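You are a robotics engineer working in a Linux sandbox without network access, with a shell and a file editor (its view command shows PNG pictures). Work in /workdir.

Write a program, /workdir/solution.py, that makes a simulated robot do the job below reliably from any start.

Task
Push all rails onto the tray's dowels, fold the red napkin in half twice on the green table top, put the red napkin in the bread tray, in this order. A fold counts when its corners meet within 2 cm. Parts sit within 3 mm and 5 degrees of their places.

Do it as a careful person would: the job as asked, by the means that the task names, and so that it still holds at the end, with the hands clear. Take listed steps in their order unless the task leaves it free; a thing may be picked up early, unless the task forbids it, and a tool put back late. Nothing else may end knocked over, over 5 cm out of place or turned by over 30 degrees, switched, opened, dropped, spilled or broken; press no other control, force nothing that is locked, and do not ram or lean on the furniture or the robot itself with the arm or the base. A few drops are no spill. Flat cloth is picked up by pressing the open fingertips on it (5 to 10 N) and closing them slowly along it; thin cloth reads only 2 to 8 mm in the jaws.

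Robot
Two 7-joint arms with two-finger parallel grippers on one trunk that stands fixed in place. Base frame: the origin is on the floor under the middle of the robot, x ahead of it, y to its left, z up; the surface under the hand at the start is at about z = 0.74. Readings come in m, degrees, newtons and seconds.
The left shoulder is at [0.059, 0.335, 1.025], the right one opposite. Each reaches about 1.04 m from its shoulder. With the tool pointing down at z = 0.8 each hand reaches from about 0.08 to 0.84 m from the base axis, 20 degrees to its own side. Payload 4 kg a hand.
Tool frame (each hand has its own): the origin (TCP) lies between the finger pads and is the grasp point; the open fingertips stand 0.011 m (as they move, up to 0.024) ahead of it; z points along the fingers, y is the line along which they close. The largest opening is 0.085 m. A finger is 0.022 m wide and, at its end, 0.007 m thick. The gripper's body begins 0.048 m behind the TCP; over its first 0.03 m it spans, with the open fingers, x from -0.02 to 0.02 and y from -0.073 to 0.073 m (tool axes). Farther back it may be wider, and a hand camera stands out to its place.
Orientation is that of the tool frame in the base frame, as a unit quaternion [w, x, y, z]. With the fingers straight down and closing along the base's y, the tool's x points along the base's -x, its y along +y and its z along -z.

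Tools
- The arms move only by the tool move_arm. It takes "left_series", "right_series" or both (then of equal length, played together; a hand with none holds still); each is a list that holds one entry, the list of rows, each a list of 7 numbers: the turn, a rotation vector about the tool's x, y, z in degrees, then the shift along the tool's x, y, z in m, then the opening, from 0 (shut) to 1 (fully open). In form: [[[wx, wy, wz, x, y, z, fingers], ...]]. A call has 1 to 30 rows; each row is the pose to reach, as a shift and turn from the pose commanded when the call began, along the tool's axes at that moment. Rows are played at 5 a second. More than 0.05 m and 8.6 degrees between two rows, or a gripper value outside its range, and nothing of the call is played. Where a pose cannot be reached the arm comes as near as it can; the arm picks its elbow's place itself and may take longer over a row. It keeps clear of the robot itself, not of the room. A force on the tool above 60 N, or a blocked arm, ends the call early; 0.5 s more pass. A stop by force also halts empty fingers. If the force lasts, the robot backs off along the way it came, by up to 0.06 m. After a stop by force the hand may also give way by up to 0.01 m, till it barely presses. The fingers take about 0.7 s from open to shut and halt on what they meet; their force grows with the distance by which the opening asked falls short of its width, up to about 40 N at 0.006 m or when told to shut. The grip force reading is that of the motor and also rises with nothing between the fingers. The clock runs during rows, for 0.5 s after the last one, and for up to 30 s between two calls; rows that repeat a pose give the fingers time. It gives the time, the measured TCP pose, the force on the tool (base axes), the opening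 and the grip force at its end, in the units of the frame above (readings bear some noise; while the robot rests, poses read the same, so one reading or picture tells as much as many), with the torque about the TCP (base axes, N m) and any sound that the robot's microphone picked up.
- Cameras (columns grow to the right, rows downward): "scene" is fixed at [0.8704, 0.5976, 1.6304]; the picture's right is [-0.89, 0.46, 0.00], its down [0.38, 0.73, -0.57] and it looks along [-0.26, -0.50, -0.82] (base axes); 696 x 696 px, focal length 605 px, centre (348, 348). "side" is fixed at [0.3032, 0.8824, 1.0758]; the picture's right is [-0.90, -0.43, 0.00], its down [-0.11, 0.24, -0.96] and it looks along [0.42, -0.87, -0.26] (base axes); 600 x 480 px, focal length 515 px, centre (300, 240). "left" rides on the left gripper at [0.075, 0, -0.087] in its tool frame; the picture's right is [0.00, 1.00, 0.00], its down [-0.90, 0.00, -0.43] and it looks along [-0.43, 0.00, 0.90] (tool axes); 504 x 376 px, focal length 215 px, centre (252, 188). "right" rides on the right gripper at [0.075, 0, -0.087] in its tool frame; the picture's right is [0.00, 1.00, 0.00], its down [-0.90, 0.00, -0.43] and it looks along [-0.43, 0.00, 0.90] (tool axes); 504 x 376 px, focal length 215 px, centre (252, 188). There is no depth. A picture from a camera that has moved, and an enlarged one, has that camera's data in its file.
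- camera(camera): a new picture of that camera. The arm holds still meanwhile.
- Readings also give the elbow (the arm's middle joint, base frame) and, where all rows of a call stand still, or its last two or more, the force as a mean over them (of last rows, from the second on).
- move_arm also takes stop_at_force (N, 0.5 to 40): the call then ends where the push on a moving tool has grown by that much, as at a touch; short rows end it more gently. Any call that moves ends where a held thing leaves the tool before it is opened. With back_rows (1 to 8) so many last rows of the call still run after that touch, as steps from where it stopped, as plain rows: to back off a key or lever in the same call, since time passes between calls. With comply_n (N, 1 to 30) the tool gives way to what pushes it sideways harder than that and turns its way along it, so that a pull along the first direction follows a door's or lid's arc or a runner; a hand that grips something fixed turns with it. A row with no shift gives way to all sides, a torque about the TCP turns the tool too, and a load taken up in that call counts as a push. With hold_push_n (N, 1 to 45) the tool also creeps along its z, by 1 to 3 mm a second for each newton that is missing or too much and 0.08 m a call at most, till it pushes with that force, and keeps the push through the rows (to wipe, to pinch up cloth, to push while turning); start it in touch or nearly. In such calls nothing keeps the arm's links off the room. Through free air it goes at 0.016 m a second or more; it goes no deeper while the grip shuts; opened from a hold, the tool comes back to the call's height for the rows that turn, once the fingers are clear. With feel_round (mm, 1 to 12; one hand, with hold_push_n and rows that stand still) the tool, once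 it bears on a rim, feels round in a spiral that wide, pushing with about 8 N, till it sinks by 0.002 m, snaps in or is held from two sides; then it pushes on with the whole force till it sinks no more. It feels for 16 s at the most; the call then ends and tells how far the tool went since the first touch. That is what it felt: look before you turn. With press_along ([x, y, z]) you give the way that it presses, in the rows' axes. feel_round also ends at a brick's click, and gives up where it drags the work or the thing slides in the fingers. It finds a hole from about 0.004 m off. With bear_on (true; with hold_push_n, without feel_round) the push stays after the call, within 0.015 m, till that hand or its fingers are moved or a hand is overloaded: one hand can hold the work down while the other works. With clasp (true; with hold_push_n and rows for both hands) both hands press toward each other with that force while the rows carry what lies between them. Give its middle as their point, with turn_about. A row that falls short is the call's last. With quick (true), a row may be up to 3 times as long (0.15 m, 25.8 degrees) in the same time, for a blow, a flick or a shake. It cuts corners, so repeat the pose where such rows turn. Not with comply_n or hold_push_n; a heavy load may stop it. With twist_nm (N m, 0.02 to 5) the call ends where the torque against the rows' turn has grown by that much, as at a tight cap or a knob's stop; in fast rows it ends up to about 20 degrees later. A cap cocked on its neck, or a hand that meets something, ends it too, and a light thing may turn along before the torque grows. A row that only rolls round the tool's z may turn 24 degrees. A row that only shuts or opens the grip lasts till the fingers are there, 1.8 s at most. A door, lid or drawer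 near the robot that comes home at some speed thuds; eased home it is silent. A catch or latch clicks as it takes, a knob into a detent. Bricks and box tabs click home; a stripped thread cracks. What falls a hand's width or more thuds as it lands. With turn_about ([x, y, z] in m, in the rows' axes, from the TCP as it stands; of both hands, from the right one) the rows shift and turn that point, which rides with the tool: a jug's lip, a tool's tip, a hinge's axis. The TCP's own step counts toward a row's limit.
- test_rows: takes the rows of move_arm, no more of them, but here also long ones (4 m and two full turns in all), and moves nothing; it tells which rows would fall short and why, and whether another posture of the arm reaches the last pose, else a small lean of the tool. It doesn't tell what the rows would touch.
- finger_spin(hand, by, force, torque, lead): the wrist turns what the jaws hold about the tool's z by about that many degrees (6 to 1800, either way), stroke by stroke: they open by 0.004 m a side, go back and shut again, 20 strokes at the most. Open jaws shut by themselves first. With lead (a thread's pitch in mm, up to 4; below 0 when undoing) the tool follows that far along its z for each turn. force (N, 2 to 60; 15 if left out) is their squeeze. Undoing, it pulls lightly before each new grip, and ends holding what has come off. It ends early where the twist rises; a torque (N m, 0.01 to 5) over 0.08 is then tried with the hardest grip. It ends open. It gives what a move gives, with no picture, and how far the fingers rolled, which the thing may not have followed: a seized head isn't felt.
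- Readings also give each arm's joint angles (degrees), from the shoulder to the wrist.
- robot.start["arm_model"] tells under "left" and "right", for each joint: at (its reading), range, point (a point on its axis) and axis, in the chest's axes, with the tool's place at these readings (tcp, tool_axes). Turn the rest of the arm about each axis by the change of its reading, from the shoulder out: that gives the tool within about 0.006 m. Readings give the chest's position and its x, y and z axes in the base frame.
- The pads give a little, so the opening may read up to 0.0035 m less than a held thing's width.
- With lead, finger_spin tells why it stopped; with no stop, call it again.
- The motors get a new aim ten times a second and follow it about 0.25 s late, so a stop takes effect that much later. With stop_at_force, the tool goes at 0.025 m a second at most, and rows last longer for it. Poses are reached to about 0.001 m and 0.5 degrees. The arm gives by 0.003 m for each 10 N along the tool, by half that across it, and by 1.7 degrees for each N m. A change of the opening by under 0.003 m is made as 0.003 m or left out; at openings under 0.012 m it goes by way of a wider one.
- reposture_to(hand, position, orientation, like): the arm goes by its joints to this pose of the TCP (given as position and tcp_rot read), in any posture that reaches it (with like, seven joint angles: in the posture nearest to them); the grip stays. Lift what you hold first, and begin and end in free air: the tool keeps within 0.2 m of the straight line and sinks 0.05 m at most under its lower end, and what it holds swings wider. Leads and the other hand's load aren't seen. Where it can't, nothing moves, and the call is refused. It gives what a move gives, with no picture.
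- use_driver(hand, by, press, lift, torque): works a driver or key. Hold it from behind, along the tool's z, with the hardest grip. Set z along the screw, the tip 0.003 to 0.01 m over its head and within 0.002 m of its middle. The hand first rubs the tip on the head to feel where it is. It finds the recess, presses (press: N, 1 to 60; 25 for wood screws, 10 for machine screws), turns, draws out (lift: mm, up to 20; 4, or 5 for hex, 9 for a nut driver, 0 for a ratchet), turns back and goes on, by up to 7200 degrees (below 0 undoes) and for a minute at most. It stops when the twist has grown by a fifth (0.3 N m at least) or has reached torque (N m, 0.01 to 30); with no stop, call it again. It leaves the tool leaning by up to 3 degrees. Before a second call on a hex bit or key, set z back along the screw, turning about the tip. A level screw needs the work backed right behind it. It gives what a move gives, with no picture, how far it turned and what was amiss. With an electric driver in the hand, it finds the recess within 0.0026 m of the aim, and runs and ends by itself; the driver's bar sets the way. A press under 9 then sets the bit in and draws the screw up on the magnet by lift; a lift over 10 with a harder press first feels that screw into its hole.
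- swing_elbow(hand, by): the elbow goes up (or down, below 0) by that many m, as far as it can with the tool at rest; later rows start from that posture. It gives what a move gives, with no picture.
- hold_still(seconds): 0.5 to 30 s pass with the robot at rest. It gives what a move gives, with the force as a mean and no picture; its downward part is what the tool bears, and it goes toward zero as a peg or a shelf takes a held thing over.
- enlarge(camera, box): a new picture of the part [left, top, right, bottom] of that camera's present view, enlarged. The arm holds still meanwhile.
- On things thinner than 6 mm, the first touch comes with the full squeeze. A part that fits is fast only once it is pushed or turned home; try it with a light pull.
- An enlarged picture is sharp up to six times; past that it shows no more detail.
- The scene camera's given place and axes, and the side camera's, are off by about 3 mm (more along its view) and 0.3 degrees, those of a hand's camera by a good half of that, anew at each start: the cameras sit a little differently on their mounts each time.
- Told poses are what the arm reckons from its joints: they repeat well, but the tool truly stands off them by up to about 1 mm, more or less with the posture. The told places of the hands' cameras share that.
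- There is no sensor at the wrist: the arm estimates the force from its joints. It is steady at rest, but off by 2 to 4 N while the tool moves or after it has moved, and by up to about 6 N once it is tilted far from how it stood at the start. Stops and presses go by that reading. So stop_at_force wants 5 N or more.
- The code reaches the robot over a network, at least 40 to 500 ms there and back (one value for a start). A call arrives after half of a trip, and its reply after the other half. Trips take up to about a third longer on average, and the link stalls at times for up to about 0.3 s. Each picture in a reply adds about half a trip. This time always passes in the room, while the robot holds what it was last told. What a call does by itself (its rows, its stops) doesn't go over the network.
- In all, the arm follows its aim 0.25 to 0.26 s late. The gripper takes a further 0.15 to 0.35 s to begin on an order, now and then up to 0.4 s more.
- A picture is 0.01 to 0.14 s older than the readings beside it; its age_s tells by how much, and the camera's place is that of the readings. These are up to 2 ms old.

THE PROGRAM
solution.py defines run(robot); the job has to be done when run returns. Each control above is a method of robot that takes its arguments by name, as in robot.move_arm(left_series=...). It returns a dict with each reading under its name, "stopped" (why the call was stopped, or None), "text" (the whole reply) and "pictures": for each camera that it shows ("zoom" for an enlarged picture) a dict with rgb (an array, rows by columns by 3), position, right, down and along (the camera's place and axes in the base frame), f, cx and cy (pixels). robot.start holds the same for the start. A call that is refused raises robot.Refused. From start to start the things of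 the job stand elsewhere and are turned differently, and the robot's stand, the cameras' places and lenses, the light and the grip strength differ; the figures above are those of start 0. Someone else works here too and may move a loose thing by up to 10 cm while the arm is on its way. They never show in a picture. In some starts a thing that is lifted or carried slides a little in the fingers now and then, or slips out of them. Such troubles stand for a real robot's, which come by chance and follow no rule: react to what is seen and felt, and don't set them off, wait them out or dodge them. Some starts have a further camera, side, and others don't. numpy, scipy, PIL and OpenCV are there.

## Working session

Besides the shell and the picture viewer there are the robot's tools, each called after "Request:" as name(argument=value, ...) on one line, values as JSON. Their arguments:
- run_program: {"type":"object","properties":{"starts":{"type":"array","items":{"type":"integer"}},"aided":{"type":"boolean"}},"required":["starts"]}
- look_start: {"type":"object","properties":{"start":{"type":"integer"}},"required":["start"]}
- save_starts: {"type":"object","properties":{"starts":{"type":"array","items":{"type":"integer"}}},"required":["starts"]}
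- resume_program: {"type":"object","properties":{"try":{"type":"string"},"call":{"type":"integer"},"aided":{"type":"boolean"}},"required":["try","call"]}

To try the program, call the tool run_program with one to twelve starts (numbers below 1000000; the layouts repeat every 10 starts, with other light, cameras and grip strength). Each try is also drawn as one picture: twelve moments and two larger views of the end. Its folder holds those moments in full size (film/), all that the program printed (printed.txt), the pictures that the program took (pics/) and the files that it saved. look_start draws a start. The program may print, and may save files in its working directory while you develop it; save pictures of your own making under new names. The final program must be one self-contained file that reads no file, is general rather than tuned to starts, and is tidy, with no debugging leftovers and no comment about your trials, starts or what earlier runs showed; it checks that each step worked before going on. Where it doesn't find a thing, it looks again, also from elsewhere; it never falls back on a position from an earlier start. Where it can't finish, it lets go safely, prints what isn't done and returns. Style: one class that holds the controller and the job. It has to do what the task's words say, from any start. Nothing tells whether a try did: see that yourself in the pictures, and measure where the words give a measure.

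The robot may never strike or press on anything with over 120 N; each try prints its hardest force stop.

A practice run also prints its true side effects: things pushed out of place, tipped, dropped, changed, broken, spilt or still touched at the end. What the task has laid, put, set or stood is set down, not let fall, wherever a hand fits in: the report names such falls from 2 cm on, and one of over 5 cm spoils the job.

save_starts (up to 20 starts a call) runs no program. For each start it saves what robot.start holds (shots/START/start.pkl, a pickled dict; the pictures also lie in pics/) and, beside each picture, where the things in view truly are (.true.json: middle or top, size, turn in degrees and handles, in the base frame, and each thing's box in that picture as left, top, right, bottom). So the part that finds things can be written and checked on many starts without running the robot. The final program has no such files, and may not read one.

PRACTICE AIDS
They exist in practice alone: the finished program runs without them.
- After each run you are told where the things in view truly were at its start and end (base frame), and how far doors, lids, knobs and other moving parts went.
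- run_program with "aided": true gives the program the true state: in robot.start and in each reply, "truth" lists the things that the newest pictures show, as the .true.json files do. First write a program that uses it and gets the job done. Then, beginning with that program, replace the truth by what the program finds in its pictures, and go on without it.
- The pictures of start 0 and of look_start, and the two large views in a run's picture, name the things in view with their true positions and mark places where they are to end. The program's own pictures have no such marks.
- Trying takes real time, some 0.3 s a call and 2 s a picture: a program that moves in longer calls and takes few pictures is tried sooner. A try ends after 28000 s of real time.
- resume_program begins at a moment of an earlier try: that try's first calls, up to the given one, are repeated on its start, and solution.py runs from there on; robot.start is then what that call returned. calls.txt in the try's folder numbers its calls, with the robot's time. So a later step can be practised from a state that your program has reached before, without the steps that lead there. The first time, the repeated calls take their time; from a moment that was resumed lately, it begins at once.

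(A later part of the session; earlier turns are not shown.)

```bash
cd /workdir && cat src/a_head.py src/b_motion.py src/z_run.py
```

```text
"""Build the bread tray, fold the napkin twice and lay it in the tray."""
from collections import namedtuple
from itertools import combinations, permutations

import cv2
import numpy as np
from scipy.ndimage import uniform_filter1d
from scipy.spatial.transform import Rotation

Pose = namedtuple("Pose", "p R")
Way = namedtuple("Way", "p R opening", defaults=(None, None, None))
Rail = namedtuple("Rail", "kind pose standing")
Box = namedtuple("Box", "size inside outside middle", defaults=(np.zeros(3),))
Corner = namedtuple("Corner", "p inward fit pattern", defaults=(0.0, 0.0))

HANDS = ("left", "right")
SIDE = {"left": 1.0, "right": -1.0}
UP = np.array([0.0, 0.0, 1.0])
SLIPPED = "left the tool"

# The robot (m).
SHOULDER = {hand: np.array([0.059, 0.335 * SIDE[hand], 1.025]) for hand in HANDS}
WRIST = 0.31            # from the TCP back to the wrist
REACH = 0.712           # from the shoulder to the wrist, the elbow still bent
JAW = 0.085
TIP = 0.0245            # from the TCP to the shut fingertips

# The parts (m). The tray's x runs along it, toward the end with the divider.
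RAIL_SIZE = {"short": np.array([0.234, 0.016, 0.03]), "long": np.array([0.328, 0.016, 0.03])}
RAIL_HOLE = {"short": 0.085, "long": 0.12}
TRAY_SIZE = np.array([0.33, 0.27, 0.01])
TRAY_TOP = 0.012
DOWEL = 0.024
SLOTS = {
    "far": ("short", 0.156, 0.0),
    "divider": ("short", 0.085, 0.0),
    "near": ("short", -0.156, 0.0),
    "right": ("long", 0.0, -0.126),
    "left": ("long", 0.0, 0.126),
}
TRAY_INSIDE = -0.035    # the middle of the napkin's compartment, along the tray
RAIL_LEAN = 30.0        # degrees; the hand's camera then looks about straight down

# The napkin (m). A hem's frame lies in the middle of an edge, its x pointing into the cloth.
NAPKIN = 0.325
SHAPES = {              # after so many folds: the least and the most along a hem, and across it
    0: ((0.3, 0.35), (0.175, 0.345)),
    1: ((0.14, 0.178), (0.172, 0.345)),
    2: ((0.14, 0.185), (0.135, 0.18)),
}
SHEAR = np.array([-0.002, -0.005, 0.0])     # from the outline of a doubled hem to its corners' middle
STRIPE = 0.013          # from an edge to the first stripe, give or take 0.003
STRIPE_PITCH = 0.0295
OVERHANG = 0.019        # how far a hem stands out over the table's edge to be gripped
DRAPE = (               # x and y of the far hand, and the napkin's turn, out over the edge and back
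    (0.23, 0.08, 20), (0.16, 0.1, 40), (0.11, 0.11, 60), (0.015, 0.11, 60), (0.015, 0.11, 60),
    (0.21, 0.11, 60), (0.24, 0.09, 40), (0.25, 0.06, 20), (0.25, 0.02, 0),
)
EMPTY = 0.0005          # jaws that read less hold no cloth

# The map of the table: rows along x, columns along y.
MAP_ORIGIN = np.array([0.3, -1.0])
MAP_SHAPE = (440, 1000)
CELL = 0.002


class Setback(Exception):
    """A step did not work; it may be tried again."""


def unit(v):
    return np.asarray(v, float) / max(np.linalg.norm(v), 1e-9)


def wrap(angle, period=360.0):
    return (angle + period / 2) % period - period / 2


def level(heading):
    """The level unit vector with this heading."""
    return np.array([np.cos(np.radians(heading)), np.sin(np.radians(heading)), 0.0])


def heading_of(v):
    return float(np.degrees(np.arctan2(v[1], v[0])))


def turn(axis, degrees):
    return Rotation.from_rotvec(np.asarray(axis, float) * degrees, degrees=True).as_matrix()


def rotvec(R):
    return Rotation.from_matrix(R).as_rotvec(degrees=True)


def tool(heading, lean=0.0, toward=None):
    """A tool that points down, its camera on the side of `heading`, its tip leaning `toward`."""
    toward = heading if toward is None else toward
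    return turn(level(toward - 90), lean) @ turn(UP, heading) @ np.diag([1.0, -1.0, -1.0])


def swing_and_heading(R):
    """A tool's orientation as its tilt from straight down (rotation vector) and its heading."""
    axis = np.cross(-UP, R[:, 2])
    swing = unit(axis) * np.degrees(np.arctan2(np.linalg.norm(axis), -R[2, 2]))
    return swing, heading_of(turn(swing, -1) @ R[:, 0])


def compose(a, b):
    return Pose(a.p + a.R @ b.p, a.R @ b.R)


def inverse(a):
    return Pose(-a.R.T @ a.p, a.R.T)


def shifted(frame, x, y=0.0):
    return Pose(frame.p + frame.R @ [x, y, 0], frame.R)


def hem_between(left, right):
    """The frame of the hem between two corners."""
    return Pose((left + right) / 2, turn(UP, heading_of(left - right) - 90))


def project(view, points):
    """Pixel places (the first pixel's middle is at 0, 0) of points in the base frame."""
    d = np.asarray(points, float) - view["position"]
    depth = np.maximum(d @ view["along"], 1e-3)
    return np.stack([view["cx"] - 0.5 + view["f"] * (d @ view["right"]) / depth,
                     view["cy"] - 0.5 + view["f"] * (d @ view["down"]) / depth], -1)


def sample(image, uv):
    """An image's values at a 2-D array of pixel places; zero outside it."""
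    uv = np.clip(uv, -1e4, 1e4).astype(np.float32)
    return cv2.remap(np.asarray(image, np.float32), uv[..., 0], uv[..., 1], cv2.INTER_LINEAR)


def disc(radius):
    return cv2.getStructuringElement(cv2.MORPH_ELLIPSE, (2 * int(radius) + 1,) * 2)


def morph(mask, operation, radius):
    return cv2.morphologyEx(mask.astype(np.uint8), operation, disc(radius)) > 0


def largest(mask):
    """The largest connected part of a mask."""
    count, labels, stats, _ = cv2.connectedComponentsWithStats(mask.astype(np.uint8))
    return labels == 1 + np.argmax(stats[1:, cv2.CC_STAT_AREA]) if count > 1 else mask > 0


def cells(points):
    """Map places (column, row) of points in the base frame."""
    return ((np.asarray(points)[..., :2] - MAP_ORIGIN) / CELL)[..., ::-1]


def box_points(pose, length, width):
    """The four corners of a level rectangle."""
    signs = np.array([[1, 1, 0], [1, -1, 0], [-1, -1, 0], [-1, 1, 0]])
    return pose.p + (signs * [length / 2, width / 2, 0]) @ pose.R.T


def footprint(pose, length, width):
    mask = np.zeros(MAP_SHAPE, np.uint8)
    cv2.fillConvexPoly(mask, np.round(cells(box_points(pose, length, width))).astype(np.int32), 1)
    return mask > 0


def silhouette(view, pose, size):
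    """The pixels that a box covers."""
    corners = np.vstack([box_points(pose, *size[:2]) + side * size[2] / 2 * pose.R[:, 2]
                         for side in (-1, 1)])
    hull = cv2.convexHull(np.round(np.clip(project(view, corners), -1e4, 1e4)).astype(np.int32))
    return cv2.fillConvexPoly(np.zeros(view["rgb"].shape[:2], np.uint8), hull, 1) > 0


class Job:
    """The controller and the job."""

    def __init__(self, robot):
        self.robot = robot
        self.now = robot.start
        self.aim = {hand: self.pose(hand) for hand in HANDS}
        self.opening = {hand: min(1.0, self.gap(hand) / JAW) for hand in HANDS}
        self.table_z = 0.74
        self.table = np.zeros(MAP_SHAPE, bool)
        self.table_colour = {}
        self.mount = {}
        self.calibrated = set()
        self.tray = None
        self.tray_home = None
        self.seated = []
        self.carried = None
        self.bench = None
        self.napkin = None
        self.cover = None
        self.draped = False
        self.folds = None
        self.hold = {}
        rows, columns = np.indices(MAP_SHAPE)
        self.grid = np.stack([MAP_ORIGIN[0] + rows * CELL, MAP_ORIGIN[1] + columns * CELL,
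                              np.zeros(MAP_SHAPE)], -1)

    # ------------------------------------------------------------------ motion

    def pose(self, hand):
        w, x, y, z = self.now[hand + "_tcp_rot"]
        return Pose(np.array(self.now[hand + "_position"], float),
                    Rotation.from_quat([x, y, z, w]).as_matrix())

    def gap(self, hand):
        return self.now[hand + "_finger_gap"]

    @staticmethod
    def spare_reach(hand, p, R):
        """How much farther from the shoulder the wrist could be at this pose."""
        return REACH - np.linalg.norm(p - WRIST * R[:, 2] - SHOULDER[hand], axis=-1)

    def plan(self, paths, step, rows):
        """Poses and openings, row by row, along each hand's ways. The wrist never winds up."""
        state, plans = {}, {hand: [] for hand in paths}
        for hand in paths:
            swing, heading = swing_and_heading(self.aim[hand].R)
            wrist = -SIDE[hand] * self.now[hand + "_joint angles"][6]
            state[hand] = np.r_[self.aim[hand].p, swing, wrist + wrap(heading - wrist),
                                self.opening[hand]]
        for leg in range(max(map(len, paths.values()))):
            goals, count = {}, rows
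            for hand, ways in paths.items():
                way = ways[leg] if leg < len(ways) else Way()
                goal = goals[hand] = state[hand].copy()
                if way.p is not None:
                    goal[:3] = way.p
                if way.R is not None:
                    goal[3:6], goal[6] = swing_and_heading(way.R)
                if way.opening is not None:
                    goal[7] = way.opening
                change = goal - state[hand]
                angle = np.linalg.norm(change[3:6]) + abs(change[6])
                count = max(count, int(np.ceil(np.linalg.norm(change[:3]) / step - 1e-6)),
                            int(np.ceil(angle / 8.4 - 1e-6)))
            for hand in paths:
                for s in np.linspace(state[hand], goals[hand], count + 1)[1:]:
                    plans[hand].append((Pose(s[:3], turn(s[3:6], 1) @ tool(s[6])), s[7]))
            state = goals
        return plans

    def play(self, paths, step=0.045, rows=1, settle=0, **options):
        """Move hands through their ways together. True if `stop_at_force` met something."""
        plans = {hand: plan + plan[-1:] * settle
                 for hand, plan in self.plan(paths, step, rows).items()}
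        while any(plans.values()):
            series = {hand: [[*map(float, rotvec(self.aim[hand].R.T @ pose.R)),
                              *map(float, self.aim[hand].R.T @ (pose.p - self.aim[hand].p)),
                              float(np.clip(opening, 0, 1))] for pose, opening in plan[:30]]
                      for hand, plan in plans.items()}
            count = min(next((i for i, row in enumerate(part) if np.linalg.norm(row[:3]) > 170),
                             len(part)) for part in series.values())
            try:
                self.now = self.robot.move_arm(
                    **{hand + "_series": [part[:count]] for hand, part in series.items()}, **options)
            except self.robot.Refused as refusal:
                raise Setback(str(refusal)) from None
            stopped, short = self.now["stopped"], "out of reach" in self.now["text"]
            for hand, plan in plans.items():
                self.aim[hand], self.opening[hand] = plan[count - 1]
                if stopped or short or "hold_push_n" in options:
                    self.aim[hand] = self.pose(hand)
                del plan[:count]
            if stopped and "stop_at_force" in options and "as much as was asked" in stopped:
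                return True
            if stopped and ("feel_round" not in options or SLIPPED in stopped):
                raise Setback(stopped)
            if short:
                break
        return False

    def move(self, hand, p=None, R=None, opening=None, **options):
        return self.play({hand: [Way(p, R, opening)]}, **options)

    def shift(self, hand, by, **options):
        return self.move(hand, self.aim[hand].p + by, **options)

    def travel(self, paths, **options):
        """Move through free air and make sure that the hands arrive."""
        for _ in range(3):
            self.play(paths, **options)
            short = {}
            for hand, ways in paths.items():
                goal = Pose(*(next((way[i] for way in ways[::-1] if way[i] is not None),
                                   self.aim[hand][i]) for i in (0, 1)))
                there = self.pose(hand)
                if (np.linalg.norm(there.p - goal.p) > 0.004
                        or np.linalg.norm(rotvec(there.R.T @ goal.R)) > 1.5):
                    self.aim[hand] = there
                    short[hand] = [Way(*goal)]
            if not short:
                return
            paths = short
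        raise Setback("the %s hand does not get to its place" % " and ".join(paths))

    def trim(self, hand, goal, tolerance=0.0004):
        """Bring the measured pose onto the goal, in free air."""
        for _ in range(3):
            there, aim = self.pose(hand), self.aim[hand]
            if (np.linalg.norm((goal.p - there.p) * [1, 1, 0.4]) < tolerance
                    and np.linalg.norm(rotvec(there.R.T @ goal.R)) < 0.25):
                return
            self.move(hand, aim.p + goal.p - there.p, goal.R @ there.R.T @ aim.R,
                      step=0.02, settle=1)

    def rise(self, hand, height):
        """The way straight up to a height above the table, if the hand is lower."""
        p = self.aim[hand].p
        return Way(np.r_[p[:2], max(p[2], self.table_z + height)])

    # ------------------------------------------------------------------ the job

    def confirm_rails(self):
        self.check_slots(self.view_tray())
        if len(self.seated) < len(SLOTS):
            raise Setback("a rail is no longer seen on its dowels")

    def clear_hands(self):
        """Set down what is held, and raise the open hands."""
        for step in (self.let_go if self.bench is None else self.let_go_of_napkin,
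                     lambda: self.play({hand: [self.rise(hand, 0.2), Way(opening=1.0)] for hand in HANDS})):
            try:
                step()
            except Setback as setback:
                print("While letting go:", setback)

    def run(self):
        steps = [("pushing the rails onto the dowels", self.build_tray),
                 ("folding the napkin and putting it in the tray", self.fold_and_place_napkin),
                 ("the last check of the rails", self.confirm_rails)]
        try:
            while steps:
                steps[0][1]()
                del steps[0]
            print("The rails are on their dowels, and the folded napkin lies in the tray.")
        except Setback as setback:
            print("Stopped, since %s. Not done: %s." % (setback, "; ".join(name for name, _ in steps)))
        finally:
            self.clear_hands()


def run(robot):
    Job(robot).run()
```

```bash
cd /workdir && cat src/e_cloth.py
```

```text
    # ------------------------------------------------------------------ seeing the napkin

    @staticmethod
    def cloth_at(view, points):
        """At a 2-D array of points: 1 where a view shows cloth, -1 where none, 0 where it is blind."""
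        return sample(np.where(view["gripper"], 0, 2 * view["napkin"] - 1), project(view, points))

    def view_napkin(self):
        """A picture from straight above the napkin's near edge; notes the cells that it covers."""
        for aside in (0.0, 0.0, -0.2, 0.0, 0.2, 0.0, 0.0):
            if self.napkin is None:
                views = self.survey(aside)
            else:
                hand, other = HANDS if self.napkin[1] > 0.12 else HANDS[::-1]
                above = np.r_[min(self.napkin[0], 0.7) - 0.012, self.napkin[1], self.table_z + 0.275]
                self.travel({hand: [self.rise(hand, 0.13), Way(above, tool(0, 25), 1.0)],
                             other: self.lookout(other)}, settle=1)
                views = [self.look(hand)]
            cloth = morph(self.mapped(views, "napkin", 0.003) > 0, cv2.MORPH_OPEN, 2)
            self.cover = largest(cloth & morph(self.table, cv2.MORPH_DILATE, 25))
            points, expected = self.grid[self.cover], self.napkin
            self.napkin = np.r_[points[:, 0].min(), points[:, 1].mean()] if len(points) > 1000 else None
            if (expected is not None and self.napkin is not None
                    and (np.abs(self.napkin - expected) < [0.025, 0.06]).all()):
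                return views[0]
        raise Setback("the napkin is not in view")

    def measure_bench(self):
        """The frame in which the napkin is worked: on the table's near edge, clear of the tray."""
        self.travel({"left": self.lookout("left"),
                     "right": [self.rise("right", 0.13),
                               Way(np.array([0.49, 0.0, self.table_z + 0.25]), tool(0, 25), 1.0)]}, settle=1)
        view = self.look("right")
        x, y = np.meshgrid(np.arange(0.4, 0.65, 0.0005), np.arange(-0.1, 0.35, 0.005))
        green = sample(view["green"], project(view, np.stack([x, y, np.full_like(x, self.table_z)], -1)))
        step = np.diff(cv2.blur(cv2.blur(green, (21, 1)), (21, 1)), axis=1)
        clear = step.max(1) > 0.04
        x, y = x[0, np.argmax(step, axis=1)][clear], y[clear, 0]
        if len(x) < 15:
            raise Setback("the table's edge cannot be made out")
        line = cv2.fitLine(np.float32(np.c_[x, y] * 1000), cv2.DIST_HUBER, 0, 0.01, 0.01).ravel()
        slope, y = line[0] / line[1], max(0.0, box_points(self.tray, *TRAY_SIZE[:2])[:, 1].max() + 0.21)
        self.bench = Pose(np.array([line[2] / 1000 + slope * (y - line[3] / 1000), y, self.table_z]),
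                          turn(UP, -np.degrees(np.arctan(slope))))

    def fit_corner(self, view, point, inward, search):
        """The square corner near a point; `inward` is the heading of its bisector.

        Tells how well the outline fits, and how well the stripes of one of the napkin's own corners.
        """
        point = np.r_[point[:2], self.table_z + 0.002]
        for step, swing in ((search / 6, 4.0), (0.001, 1.5)):
            along, off = np.meshgrid(np.linspace(0.004, 0.036, 9), np.array([-3, -1.2, 1.2, 3]) * step)
            marks = np.stack([np.r_[along, off], np.r_[off, along], np.zeros((8, 9))], -1).reshape(-1, 3)
            places = point + step * np.c_[np.indices((13, 13)).reshape(2, -1).T - 6, np.zeros(169)]
            headings = inward + swing * np.arange(-4, 5)
            cloth = self.cloth_at(view, np.vstack([places[:, None] + marks @ turn(UP, heading - 45).T
                                                   for heading in headings]))
            scores = (cloth * np.sign(marks[:, :2].min(1))).mean(1)
            best = int(np.argmax(scores))
            point, inward = places[best % 169], headings[best // 169]
        inside = np.stack([*np.meshgrid(*[np.arange(0.002, 0.052, 0.001)] * 2), np.zeros((50, 50))], -1)
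        stripes = np.exp(-(wrap(inside[..., :2] - STRIPE, STRIPE_PITCH) / 0.003) ** 2).max(-1)
        redness = sample(view["redness"], project(view, point + inside @ turn(UP, inward - 45).T))
        pattern = cv2.matchTemplate(-redness, np.float32(stripes[4:-4, 4:-4]), cv2.TM_CCOEFF_NORMED).max()
        return Corner(point, inward, scores[best], pattern)

    def trace_outline(self):
        """Points round the napkin; for each, the share of cloth about it and the heading to that cloth."""
        ring = max(cv2.findContours(self.cover.astype(np.uint8), cv2.RETR_EXTERNAL, cv2.CHAIN_APPROX_NONE)[0],
                   key=len)[:, 0]
        kernel, offsets = disc(10) / disc(10).sum(), np.indices((21, 21)) - 10
        share, x, y = (cv2.filter2D(np.float32(self.cover), -1, kernel * weight)[ring[:, 1], ring[:, 0]]
                       for weight in (1, *offsets))
        points = self.grid[ring[:, 1], ring[:, 0]] + self.table_z * UP
        return points, share, np.degrees(np.arctan2(y, x))

    def outline_tips(self, bluntest):
        """The places where the napkin's outline stands out, the sharpest first."""
        points, share, inward = self.trace_outline()
        tips = []
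        for i in np.argsort(share):
            if share[i] < bluntest and all(np.linalg.norm(points[i] - tip.p) > 0.025 for tip in tips):
                tips.append(Corner(points[i], inward[i]))
        return tips

    def own_corners(self, view):
        """The napkin's own corners that lie flat and free, the clearest first."""
        corners = (self.fit_corner(view, tip.p, tip.inward, 0.012) for tip in self.outline_tips(0.42))
        return sorted((corner for corner in corners if corner.fit > 0.8 and corner.pattern > 0.52),
                      key=lambda corner: -corner.pattern)

    def hem_likeness(self, view, points, inward):
        """Along the outline, how clearly the stripe that borders a hem runs beside it."""
        depths = np.arange(0.003, 0.031, 0.001)
        lines = points[:, None] + 0.002 * UP + depths[:, None] * np.array([*map(level, inward)])[:, None]
        redness = uniform_filter1d(sample(view["redness"], project(view, lines)), 17, axis=0, mode="wrap")
        stripe = redness[:, np.abs(depths - STRIPE + 0.001) < 0.005].min(1)
        flanks = np.minimum(redness[:, :4].max(1), redness[:, depths > STRIPE + 0.009].min(1))
        return np.clip((flanks - stripe - 0.05) / 0.2, 0, 1)

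    def hem_ends(self, view, corner):
        """Along both hems from a corner: the length that is seen, and the tip in which it ends."""
        points, share, inward = self.trace_outline()
        likeness = self.hem_likeness(view, points, inward) - np.clip(5 * (share - 0.6), 0, 1)
        start = np.argmin(np.linalg.norm(points - corner.p, axis=1))
        for sense in (1, -1):
            walk = (start + sense * np.arange(0, len(points) // 2, 3)) % len(points)
            steps = np.r_[0, np.linalg.norm(np.diff(points[walk], axis=0), axis=1)]
            notches = np.maximum.accumulate(np.maximum(share[walk] - 0.6, 0))
            merit = np.cumsum(steps * (likeness[walk] - 0.12)) - 0.15 * share[walk] - 0.3 * notches
            if self.half_open():
                merit -= np.abs((points[walk] - corner.p) @ turn(UP, corner.inward - 45))[:, :2].min(1)
            fitting = (np.cumsum(steps) < NAPKIN) & (np.linalg.norm(points[walk] - corner.p, axis=1) > 0.14)
            if fitting.any():
                i = walk[fitting][np.argmax(merit[fitting])]
                yield merit[fitting].max(), corner, Corner(points[i], inward[i])

    def half_open(self):
        return self.cover.sum() * CELL ** 2 > 0.42 * NAPKIN ** 2

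    def lies_open(self, view):
        """Whether the napkin lies spread out, with both corners of its near hem flat and free."""
        ends = self.next_hem(0)
        corners = [] if ends is None else self.own_corners(view)
        return bool(corners) and all(min(np.linalg.norm(corner.p - end) for corner in corners) < 0.02
                                     for end in ends)

    def next_hem(self, folds):
        """The left and right end of the hem to grip next; None unless the shape fits so many folds."""
        points = self.grid[self.cover][:, :2]
        rectangle = cv2.minAreaRect(np.float32(points))
        box, hems = np.c_[cv2.boxPoints(rectangle), np.full(4, self.table_z)], []
        for ends in permutations(box, 2):
            hem = hem_between(*ends)
            size = np.linalg.norm(ends[0] - ends[1]), 2 * hem.R[:, 0] @ (box.mean(0) - hem.p)
            if (all(least < side < most for side, (least, most) in zip(size, SHAPES[folds]))
                    and len(points) * CELL ** 2 > 0.85 * np.prod(size) and (folds == 1 or hem.R[0, 0] > 0.7)):
                hems.append(ends)
        return max(hems, key=lambda ends: hem_between(*ends).R[:, 0] @ level(20), default=None)

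    def check_cloth(self, hand, point):
        """Make sure, by a hand's camera, that the cloth about a point still lies as it was seen."""
        near = np.linalg.norm(self.grid[..., :2] - point[:2], axis=-1) < 0.05
        seen = self.cloth_at(self.look(hand), self.grid[near][None] + (self.table_z + 0.004) * UP)[0]
        inside, outside = (part.sum() / max(np.abs(part).sum(), 1)
                           for part in (seen[self.cover[near]], seen[~self.cover[near]]))
        if inside < 0.5 or outside > -0.4:
            raise Setback("the napkin is no longer where it was seen")

    # ------------------------------------------------------------------ handling the napkin

    @staticmethod
    def hem_ways(frame, hold, places):
        """Ways for hands that hold a hem, through places: its x and z in a frame, lean, opening."""
        def way(grip, x, z, lean, opening=None):
            R = frame.R @ turn([0, -1, 0], lean) @ grip.R
            return Way(frame.p + frame.R @ (grip.p + [x, 0, z]) - TIP * R[:, 2], R, opening)

        return {hand: [way(grip, *place) for place in places] for hand, grip in hold.items()}

    def carry(self, frame, places, **options):
        """Move the held hem through places, and make sure that it is still held."""
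        self.travel(self.hem_ways(frame, self.hold, places), **options)
        if min(map(self.gap, self.hold)) < EMPTY:
            raise Setback("the napkin has " + SLIPPED)

    def release(self, frame, places, **options):
        paths, self.hold = self.hem_ways(frame, self.hold, places), {}
        self.play(paths, **options)
        self.napkin = frame.p[:2] + [places[0][0], 0]

    def touch(self, hand, depth):
        """Lower fingertips that are within `depth` of the cloth until they bear on it."""
        if not self.shift(hand, -(depth + 0.01) * UP, step=0.005, stop_at_force=6):
            raise Setback("the fingers felt nothing under them")

    def pinch_pose(self, hand, corner):
        """The pose that pinches a corner across its bisector, leaning as little as reach allows."""
        heading = 135 * SIDE[hand] + wrap(corner.inward + 45 * SIDE[hand])
        if heading * SIDE[hand] > 150:
            heading -= 180 * SIDE[hand]
        spot = corner.p + 0.022 * level(corner.inward)
        for lean in (0, 15, -15, 30, -30, 40, -40) if spot[0] > self.bench.p[0] + 0.015 else ():
            R = tool(heading, lean)
            p = spot - TIP * R[:, 2]
            if self.spare_reach(hand, p + 0.075 * UP, R) > 0:
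                return Pose(p, R)
        return None

    def pinch(self, plan):
        """Press the open fingertips on each hand's corner, then close them slowly along the cloth."""
        poses = {hand: self.pinch_pose(hand, corner) for hand, corner in plan.items()}
        self.travel({hand: [self.rise(hand, 0.11), Way(poses[hand].p + 0.075 * UP, poses[hand].R, 0.55)]
                     if hand in plan else self.lookout(hand) for hand in HANDS}, settle=1)
        for hand, corner in plan.items():
            self.check_cloth(hand, corner.p)
            clear = 0.05 if self.inside_tray(corner.p, 0.04) else 0.018
            self.move(hand, poses[hand].p + clear * UP)
            self.touch(hand, clear)
        for hand, (_, R) in poses.items():
            self.move(hand, opening=0.0, rows=10, hold_push_n=8, press_along=[*map(float, -R[2])])
            if self.gap(hand) < EMPTY:
                raise Setback("the pinch caught no cloth")
            heading = 135 if R[:, 0] @ level(plan[hand].inward) < 0 else -45
            self.hold[hand] = Pose(np.zeros(3), tool(heading * SIDE[hand], 10, -90 * SIDE[hand]))

    def hang(self):
        """Hang the napkin from its pinched corners, and draw it taut between them."""
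        half = min(0.1, np.linalg.norm(np.ptp([self.aim[hand].p for hand in self.hold], axis=0)) / 2)
        for hand, grip in self.hold.items():
            grip.p[:] = 0.02, half * SIDE[hand], 0
        self.play({hand: [Way(self.aim[hand].p + 0.12 * UP)] for hand in self.hold}, step=0.04)
        self.carry(self.bench, [(0.04, 0.34, 0)], step=0.04, settle=1)
        if len(self.hold) == 2:
            before = self.aim["left"].p - self.aim["right"].p
            self.play({hand: [Way(self.aim[hand].p + (0.152 - half) * SIDE[hand] * self.bench.R[:, 1])]
                       for hand in HANDS}, step=0.005, stop_at_force=6)
            self.aim = {hand: self.pose(hand) for hand in HANDS}
            gained = (self.aim["left"].p - self.aim["right"].p - before) @ self.bench.R[:, 1]
            for hand, grip in self.hold.items():
                grip.p[1] += SIDE[hand] * (gained - 0.014) / 2

    def draw_in(self):
        """Hang the held hem before the table and draw the cloth in over the edge, which lays it flat."""
        self.carry(self.bench, [(0.0, 0.38, 0), (-0.11, 0.38, 0)], step=0.035, settle=2)
        self.carry(self.bench, [(-0.11, 0.2, 10), (0.047, 0.19, 15), (0.147, 0.17, 20), (0.28, 0.11, 30)],
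                   step=0.035)

    def lay_out(self):
        """Lay the hanging napkin out at full length and let go of it."""
        x, lean = (0.32, 30) if len(self.hold) == 2 else (0.37, 40)
        self.draw_in()
        self.carry(self.bench, [(x, 0.02, lean)], step=0.03)
        self.release(self.bench, [(x, 0.02, lean, 0.5), (x - 0.02, 0.1, lean)], rows=3)
        self.napkin = self.bench.p[:2] + [0.1, 0]

    def pinch_plans(self, view):
        """Corners for the hands to hang the napkin from, those most likely to open it first."""
        def apart(pair):
            return np.abs(pair[0].p - pair[1].p)

        corners, tips = self.own_corners(view), self.outline_tips(0.52)
        hems = [hem for corner in corners for hem in self.hem_ends(view, corner)]
        pairs = [*sorted(combinations(corners, 2), key=lambda pair: max(pair[0].p[0], pair[1].p[0])),
                 *(hem[1:] for hem in sorted(hems, key=lambda hem: -hem[0])),
                 *sorted(combinations(tips[:6], 2), key=lambda pair: apart(pair)[0] - 2 * apart(pair)[1])]
        plans = [dict(zip(HANDS, sorted(pair, key=lambda corner: -corner.p[1]))) for pair in pairs
                 if apart(pair)[1] > max(0.125, 0.8 * apart(pair)[0])
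                 and np.linalg.norm(apart(pair)) < NAPKIN + 0.012]
        plans += [{HANDS[int(corner.p[1] < 0)]: corner} for corner in corners + tips]
        return [plan for plan in plans if all(self.pinch_pose(*item) for item in plan.items())]

    def spread(self, view, attempt):
        """Pinch the napkin up, hang it and lay it out."""
        plans = self.pinch_plans(view)
        if not plans:
            raise Setback("the napkin lies out of reach")
        self.pinch(plans[attempt // 2 % len(plans)])
        self.hang()
        self.lay_out()
        self.draped = False

    def press(self, places, R, opening):
        """Set each hand's fingertips down on its place on the napkin."""
        self.travel({hand: [self.rise(hand, 0.1), Way(places[hand] + 0.08 * UP, R, opening),
                            Way(places[hand] + 0.045 * UP)]
                     if hand in places else self.lookout(hand) for hand in HANDS})
        for hand in places:
            self.touch(hand, 0.03)

    def slide(self, paths):
        """Slide the pressing fingertips level through ways, and lift them off."""
        for hand, ways in paths.items():
            z = self.aim[hand].p[2] - 0.002
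            ways[:] = [Way(np.r_[p[:2], z], R) for p, R, _ in (Way(self.aim[hand].p), *ways)]
        self.play(paths, step=0.015, settle=1)
        self.play({hand: [Way(self.aim[hand].p + 0.07 * UP)] for hand in paths})

    def drag(self, hem, x):
        """Press on the napkin and slide it until its hem lies along the table's edge, x inside it."""
        goal = shifted(self.bench, x)
        angle = wrap(heading_of(goal.R[:, 0]) - heading_of(hem.R[:, 0]))
        if self.folds == 0:
            places, opening = {hand: shifted(hem, 0.06, 0.12 * SIDE[hand]).p for hand in HANDS}, 0.5
        else:
            ahead = 0.06 if x < 0 else NAPKIN / 2 / self.folds
            places, opening = {HANDS[int(hem.p[1] < 0.03)]: shifted(hem, ahead).p}, 1.0
        R = tool(-angle / 2, 10)
        self.press(places, R, opening)
        parts = np.linspace(0, angle, int(abs(angle) / 8) + 2)[int(self.folds == 0):]
        self.slide({hand: [Way(compose(goal, compose(inverse(hem), self.aim[hand])).p, turn(UP, part) @ R)
                           for part in parts] for hand in places})
        self.napkin = goal.p[:2]

    def drape(self, view):
        """Slide a side that is folded in over the table's edge, where it falls open, and back.

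        False unless the napkin lies half open, in reach, and with just one free corner at the front.
        """
        corners = [corner for corner in self.own_corners(view) if 15 < abs(wrap(corner.inward)) < 75]
        if len(corners) != 1 or not self.half_open():
            return False
        corner, = corners
        side, R = -1 if wrap(corner.inward) < 0 else 1, tool(0, 25)
        frame = Pose(np.r_[corner.p[:2], self.table_z], turn(UP, corner.inward - 45 * side))
        near, far, apart = HANDS[side > 0], HANDS[side < 0], np.array([0.15, 0.13 * side, 0])
        spots = {near: shifted(frame, 0.04, 0.04 * side).p, far: shifted(frame, 0.19, 0.17 * side).p}
        places = {hand: spot - TIP * R[:, 2] * [1, 1, 0] for hand, spot in spots.items()}
        if (sample(self.cover, cells([list(spots.values())])).min() < 1
                or self.spare_reach(far, places[far] + 0.08 * UP, R) < 0):
            return False
        self.draped = True
        self.press(places, R, 0.0)
        paths = {near: [], far: []}
        for x, y, angle in DRAPE:
            p = shifted(self.bench, x, 0.03 + y * side).p
            paths[far].append(Way(p))
            paths[near].append(Way(p - self.bench.R @ turn(UP, angle * side) @ apart))
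        self.slide(paths)
        self.napkin = self.bench.p[:2] + [0.06, 0.03]
        return True

    def scoop(self, hem, width, grips, splay):
        """Grip an overhanging hem by its faces: one finger lifts it, the other closes on it from above.

        `grips` gives each hand's place along the hem.
        """
        def jaws(x, z, opening):
            """The place that puts the lower fingertip at x and z."""
            across, back = opening * JAW / 2, 0.013 * opening ** 2
            return x + (across + back) * np.sqrt(0.5), z + (across - back) * np.sqrt(0.5), 45, opening

        middle = compose(inverse(self.bench), hem).p[1]
        hold = {hand: Pose(np.array([0, middle + y, 0]), tool(90 * SIDE[hand], -splay))
                for hand, y in grips.items()}
        paths = self.hem_ways(self.bench, hold, [jaws(-0.035, 0.06, 0.9)])
        self.travel({hand: [self.rise(hand, 0.11), *paths[hand]] if hand in hold else self.lookout(hand)
                     for hand in HANDS}, settle=1)
        for hand in hold:
            self.check_cloth(hand, hem.p + SIDE[hand] * width / 2 * hem.R[:, 1])
        self.travel(self.hem_ways(self.bench, hold, [jaws(-0.03, -0.03, 0.9)]))
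        under = [jaws(x, z, 0.9) for x, z in ((-0.001, -0.03), (-0.001, -0.002), (0.003, 0.003))]
        self.play(self.hem_ways(self.bench, hold, under), step=0.012, settle=1)
        self.play(self.hem_ways(self.bench, hold, [jaws(0.003, 0.003, opening)
                                                   for opening in np.linspace(0.75, 0, 6)]), settle=1)
        if min(map(self.gap, hold)) < 2 * EMPTY:
            raise Setback("the jaws did not close on the hem")
        frame = compose(inverse(hem), self.bench)
        self.hold = {hand: compose(frame, Pose(grip.p + [0.003, 0, 0], grip.R)) for hand, grip in hold.items()}
        self.carry(hem, [(0.0, 0.04, 45)], step=0.02)

    def lower_hem(self, guess, width, search):
        """The frame of the hem that lies on the table below the held one, by both hands' cameras."""
        corners = [self.fit_corner(self.look(hand), guess.p + SIDE[hand] * width / 2 * guess.R[:, 1],
                                   heading_of(guess.R[:, 0]) - 45 * SIDE[hand], search) for hand in HANDS]
        if (min(corner.fit for corner in corners) < 0.5
                or abs(np.linalg.norm(corners[0].p - corners[1].p) - width) > 0.02):
            raise Setback("the lower edge does not lie flat")
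        return hem_between(*(np.r_[corner.p[:2], self.table_z] for corner in corners))

    def fold(self, hem, width):
        """Hang the napkin from a hem, lay its lower half down and bring the hem onto the lower edge.

        The way back follows the line on which the upper layer hangs slack and drags nothing.
        """
        splay = 13 if self.folds else -150 * self.bench.p[1]
        self.scoop(hem, width, {hand: SIDE[hand] * (width / 2 - 0.024) for hand in HANDS}, splay)
        self.carry(self.bench, [(0.017, 0.2, 25)], step=0.04)
        self.draw_in()
        lower = shifted(self.bench, 0.06)
        self.carry(lower, [(0.135, 0.15, 10)], step=0.025, settle=1)
        lower = self.lower_hem(lower, width, 0.042)
        self.carry(lower, [(0.115, 0.145, 25), (0.065, 0.095, 35)], step=0.025, settle=1)
        lower = self.lower_hem(lower, width, 0.021)
        lower = Pose(lower.p + lower.R @ SHEAR * self.folds, lower.R)
        low = 0.019 if self.folds else 0.016
        self.carry(lower, [(0.05, 0.078, 45), (0.016, 0.042, 45), (0.004, low, 45)], step=0.015, settle=1)
        self.release(lower, [(0.004, low, 45, 0.17)] * 3 + [(-0.036, low + 0.012, 45), (-0.041, 0.1, 45)],
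                     step=0.015)
        self.view_napkin()
        ends = self.next_hem(self.folds + 1)
        if ends is None or np.ptp(self.grid[self.cover] @ lower.R[:, 0]) > NAPKIN / 2 + 0.011:
            raise Setback("the fold's corners do not meet")
        self.folds += 1

    def compartment(self):
        """The frame on the floor of the napkin's compartment, its x away from the robot."""
        return Pose(self.tray.p + self.tray.R @ [TRAY_INSIDE, 0, TRAY_SIZE[2] / 2],
                    turn(UP, wrap(heading_of(self.tray.R[:, 0]), 180)))

    def inside_tray(self, points, margin):
        frame = self.compartment()
        return (np.abs((points - frame.p) @ frame.R)[..., :2] < np.add([0.111, 0.116], margin)).all(-1)

    def lies_in_tray(self, view):
        """Whether a view from above shows the napkin in its compartment, and still folded."""
        if not self.on_tray(np.r_[self.napkin, self.table_z]):
            return False
        self.track_tray([view], 0.02)
        points = self.grid[largest(self.mapped([view], "napkin", TRAY_TOP + 0.004) > 0)]
        sides = cv2.minAreaRect(np.float32(points[:, :2]))[1]
        return self.inside_tray(points, 0.02).mean() > 0.95 and 0.125 < min(sides) and max(sides) < 0.19

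    def lay_packet(self, frame):
        """Lay the hanging, folded napkin down about a frame's origin and let go of it."""
        self.carry(frame, [(0.062, 0.2, 15), (0.062, 0.15, 15)], step=0.04, settle=1)
        self.carry(frame, [(0.017, 0.11, 20), (-0.073, 0.018, 32)], step=0.02, settle=1)
        self.release(frame, [(-0.073, 0.018, 32, 0.25)] * 3 + [(-0.11, 0.078, 32)], step=0.015)

    def put_in_tray(self, hem, width):
        self.scoop(hem, width, {"right": 0.02}, 0)
        self.carry(hem, [(0.08, 0.21, 15)], step=0.035)
        for _ in range(3):
            frame = self.compartment()
            self.carry(frame, [(0.062, 0.2, 15)], step=0.04, settle=1)
            view = self.look("right")
            if not self.track_tray([view], 0.02):
                self.find_tray([view, self.look("scene")])
            if np.linalg.norm(self.compartment().p - frame.p) < 0.01:
                return self.lay_packet(self.compartment())
        raise Setback("the tray cannot be made out")

    def let_go_of_napkin(self):
        """Lay down cloth that is still held, and open and raise the hands."""
        self.aim = {hand: self.pose(hand) for hand in HANDS}
        self.hold = {hand: grip for hand, grip in self.hold.items() if self.gap(hand) >= EMPTY}
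        if self.hold and min(self.aim[hand].p[2] for hand in self.hold) > self.table_z + 0.08:
            for hand in set(HANDS) - set(self.hold):
                self.travel({hand: self.lookout(hand)})
            if self.folds == 2:
                self.lay_packet(shifted(self.bench, 0.13))
            else:
                self.lay_out()
        self.hold = {}
        paths = {hand: [Way(p + 0.003 * UP, opening=max(self.opening[hand], 0.4)),
                        Way(p + 0.003 * UP - R[:, 2] * [0.056, 0.056, 0.016])]
                 for hand, (p, R) in self.aim.items() if p[2] < self.table_z + 0.08}
        if paths:
            self.play(paths, step=0.015, rows=3)

    def work_hem(self, view, ends):
        """Bring a hem over the table's edge, or, once it is there, fold or carry the napkin by it."""
        heading = heading_of(hem_between(*ends).R[:, 0])
        ends = np.array([[*self.fit_corner(view, end, heading - 45 * side, 0.012).p[:2], self.table_z]
                         for end, side in zip(ends, (1, -1))])
        hem, width = hem_between(*ends), np.linalg.norm(ends[0] - ends[1])
        x, y, _ = ((ends - self.bench.p) @ self.bench.R).T
        if np.abs(x + OVERHANG - 0.001).max() < 0.006 and abs(y.mean()) < 0.02 and y[0] > y[1]:
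            (self.fold if self.folds < 2 else self.put_in_tray)(hem, width)
        elif x.min() > 0 and hem.R[:, 0] @ self.bench.R[:, 0] > np.cos(np.radians(15)):
            self.drag(hem, -OVERHANG)
        else:
            self.drag(hem, 0.035)

    def fold_and_place_napkin(self):
        """Look at the napkin and do what its state calls for, until it lies folded in the tray."""
        failures = 0
        for _ in range(45):
            try:
                self.let_go_of_napkin()
                if self.bench is None:
                    self.view_tray()
                    self.measure_bench()
                view = self.view_napkin()
                if self.folds == 2 and self.lies_in_tray(view):
                    return
                if self.folds is None or self.next_hem(self.folds) is None:
                    self.folds = 0 if self.lies_open(view) else None
                if self.folds is not None:
                    self.work_hem(view, self.next_hem(self.folds))
                elif self.draped or not self.drape(view):
                    self.spread(view, failures)
                    failures = 0
            except Setback as setback:
                print("Once more:", setback)
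                failures += 1
        raise Setback("the napkin does not lie folded in the tray")
```

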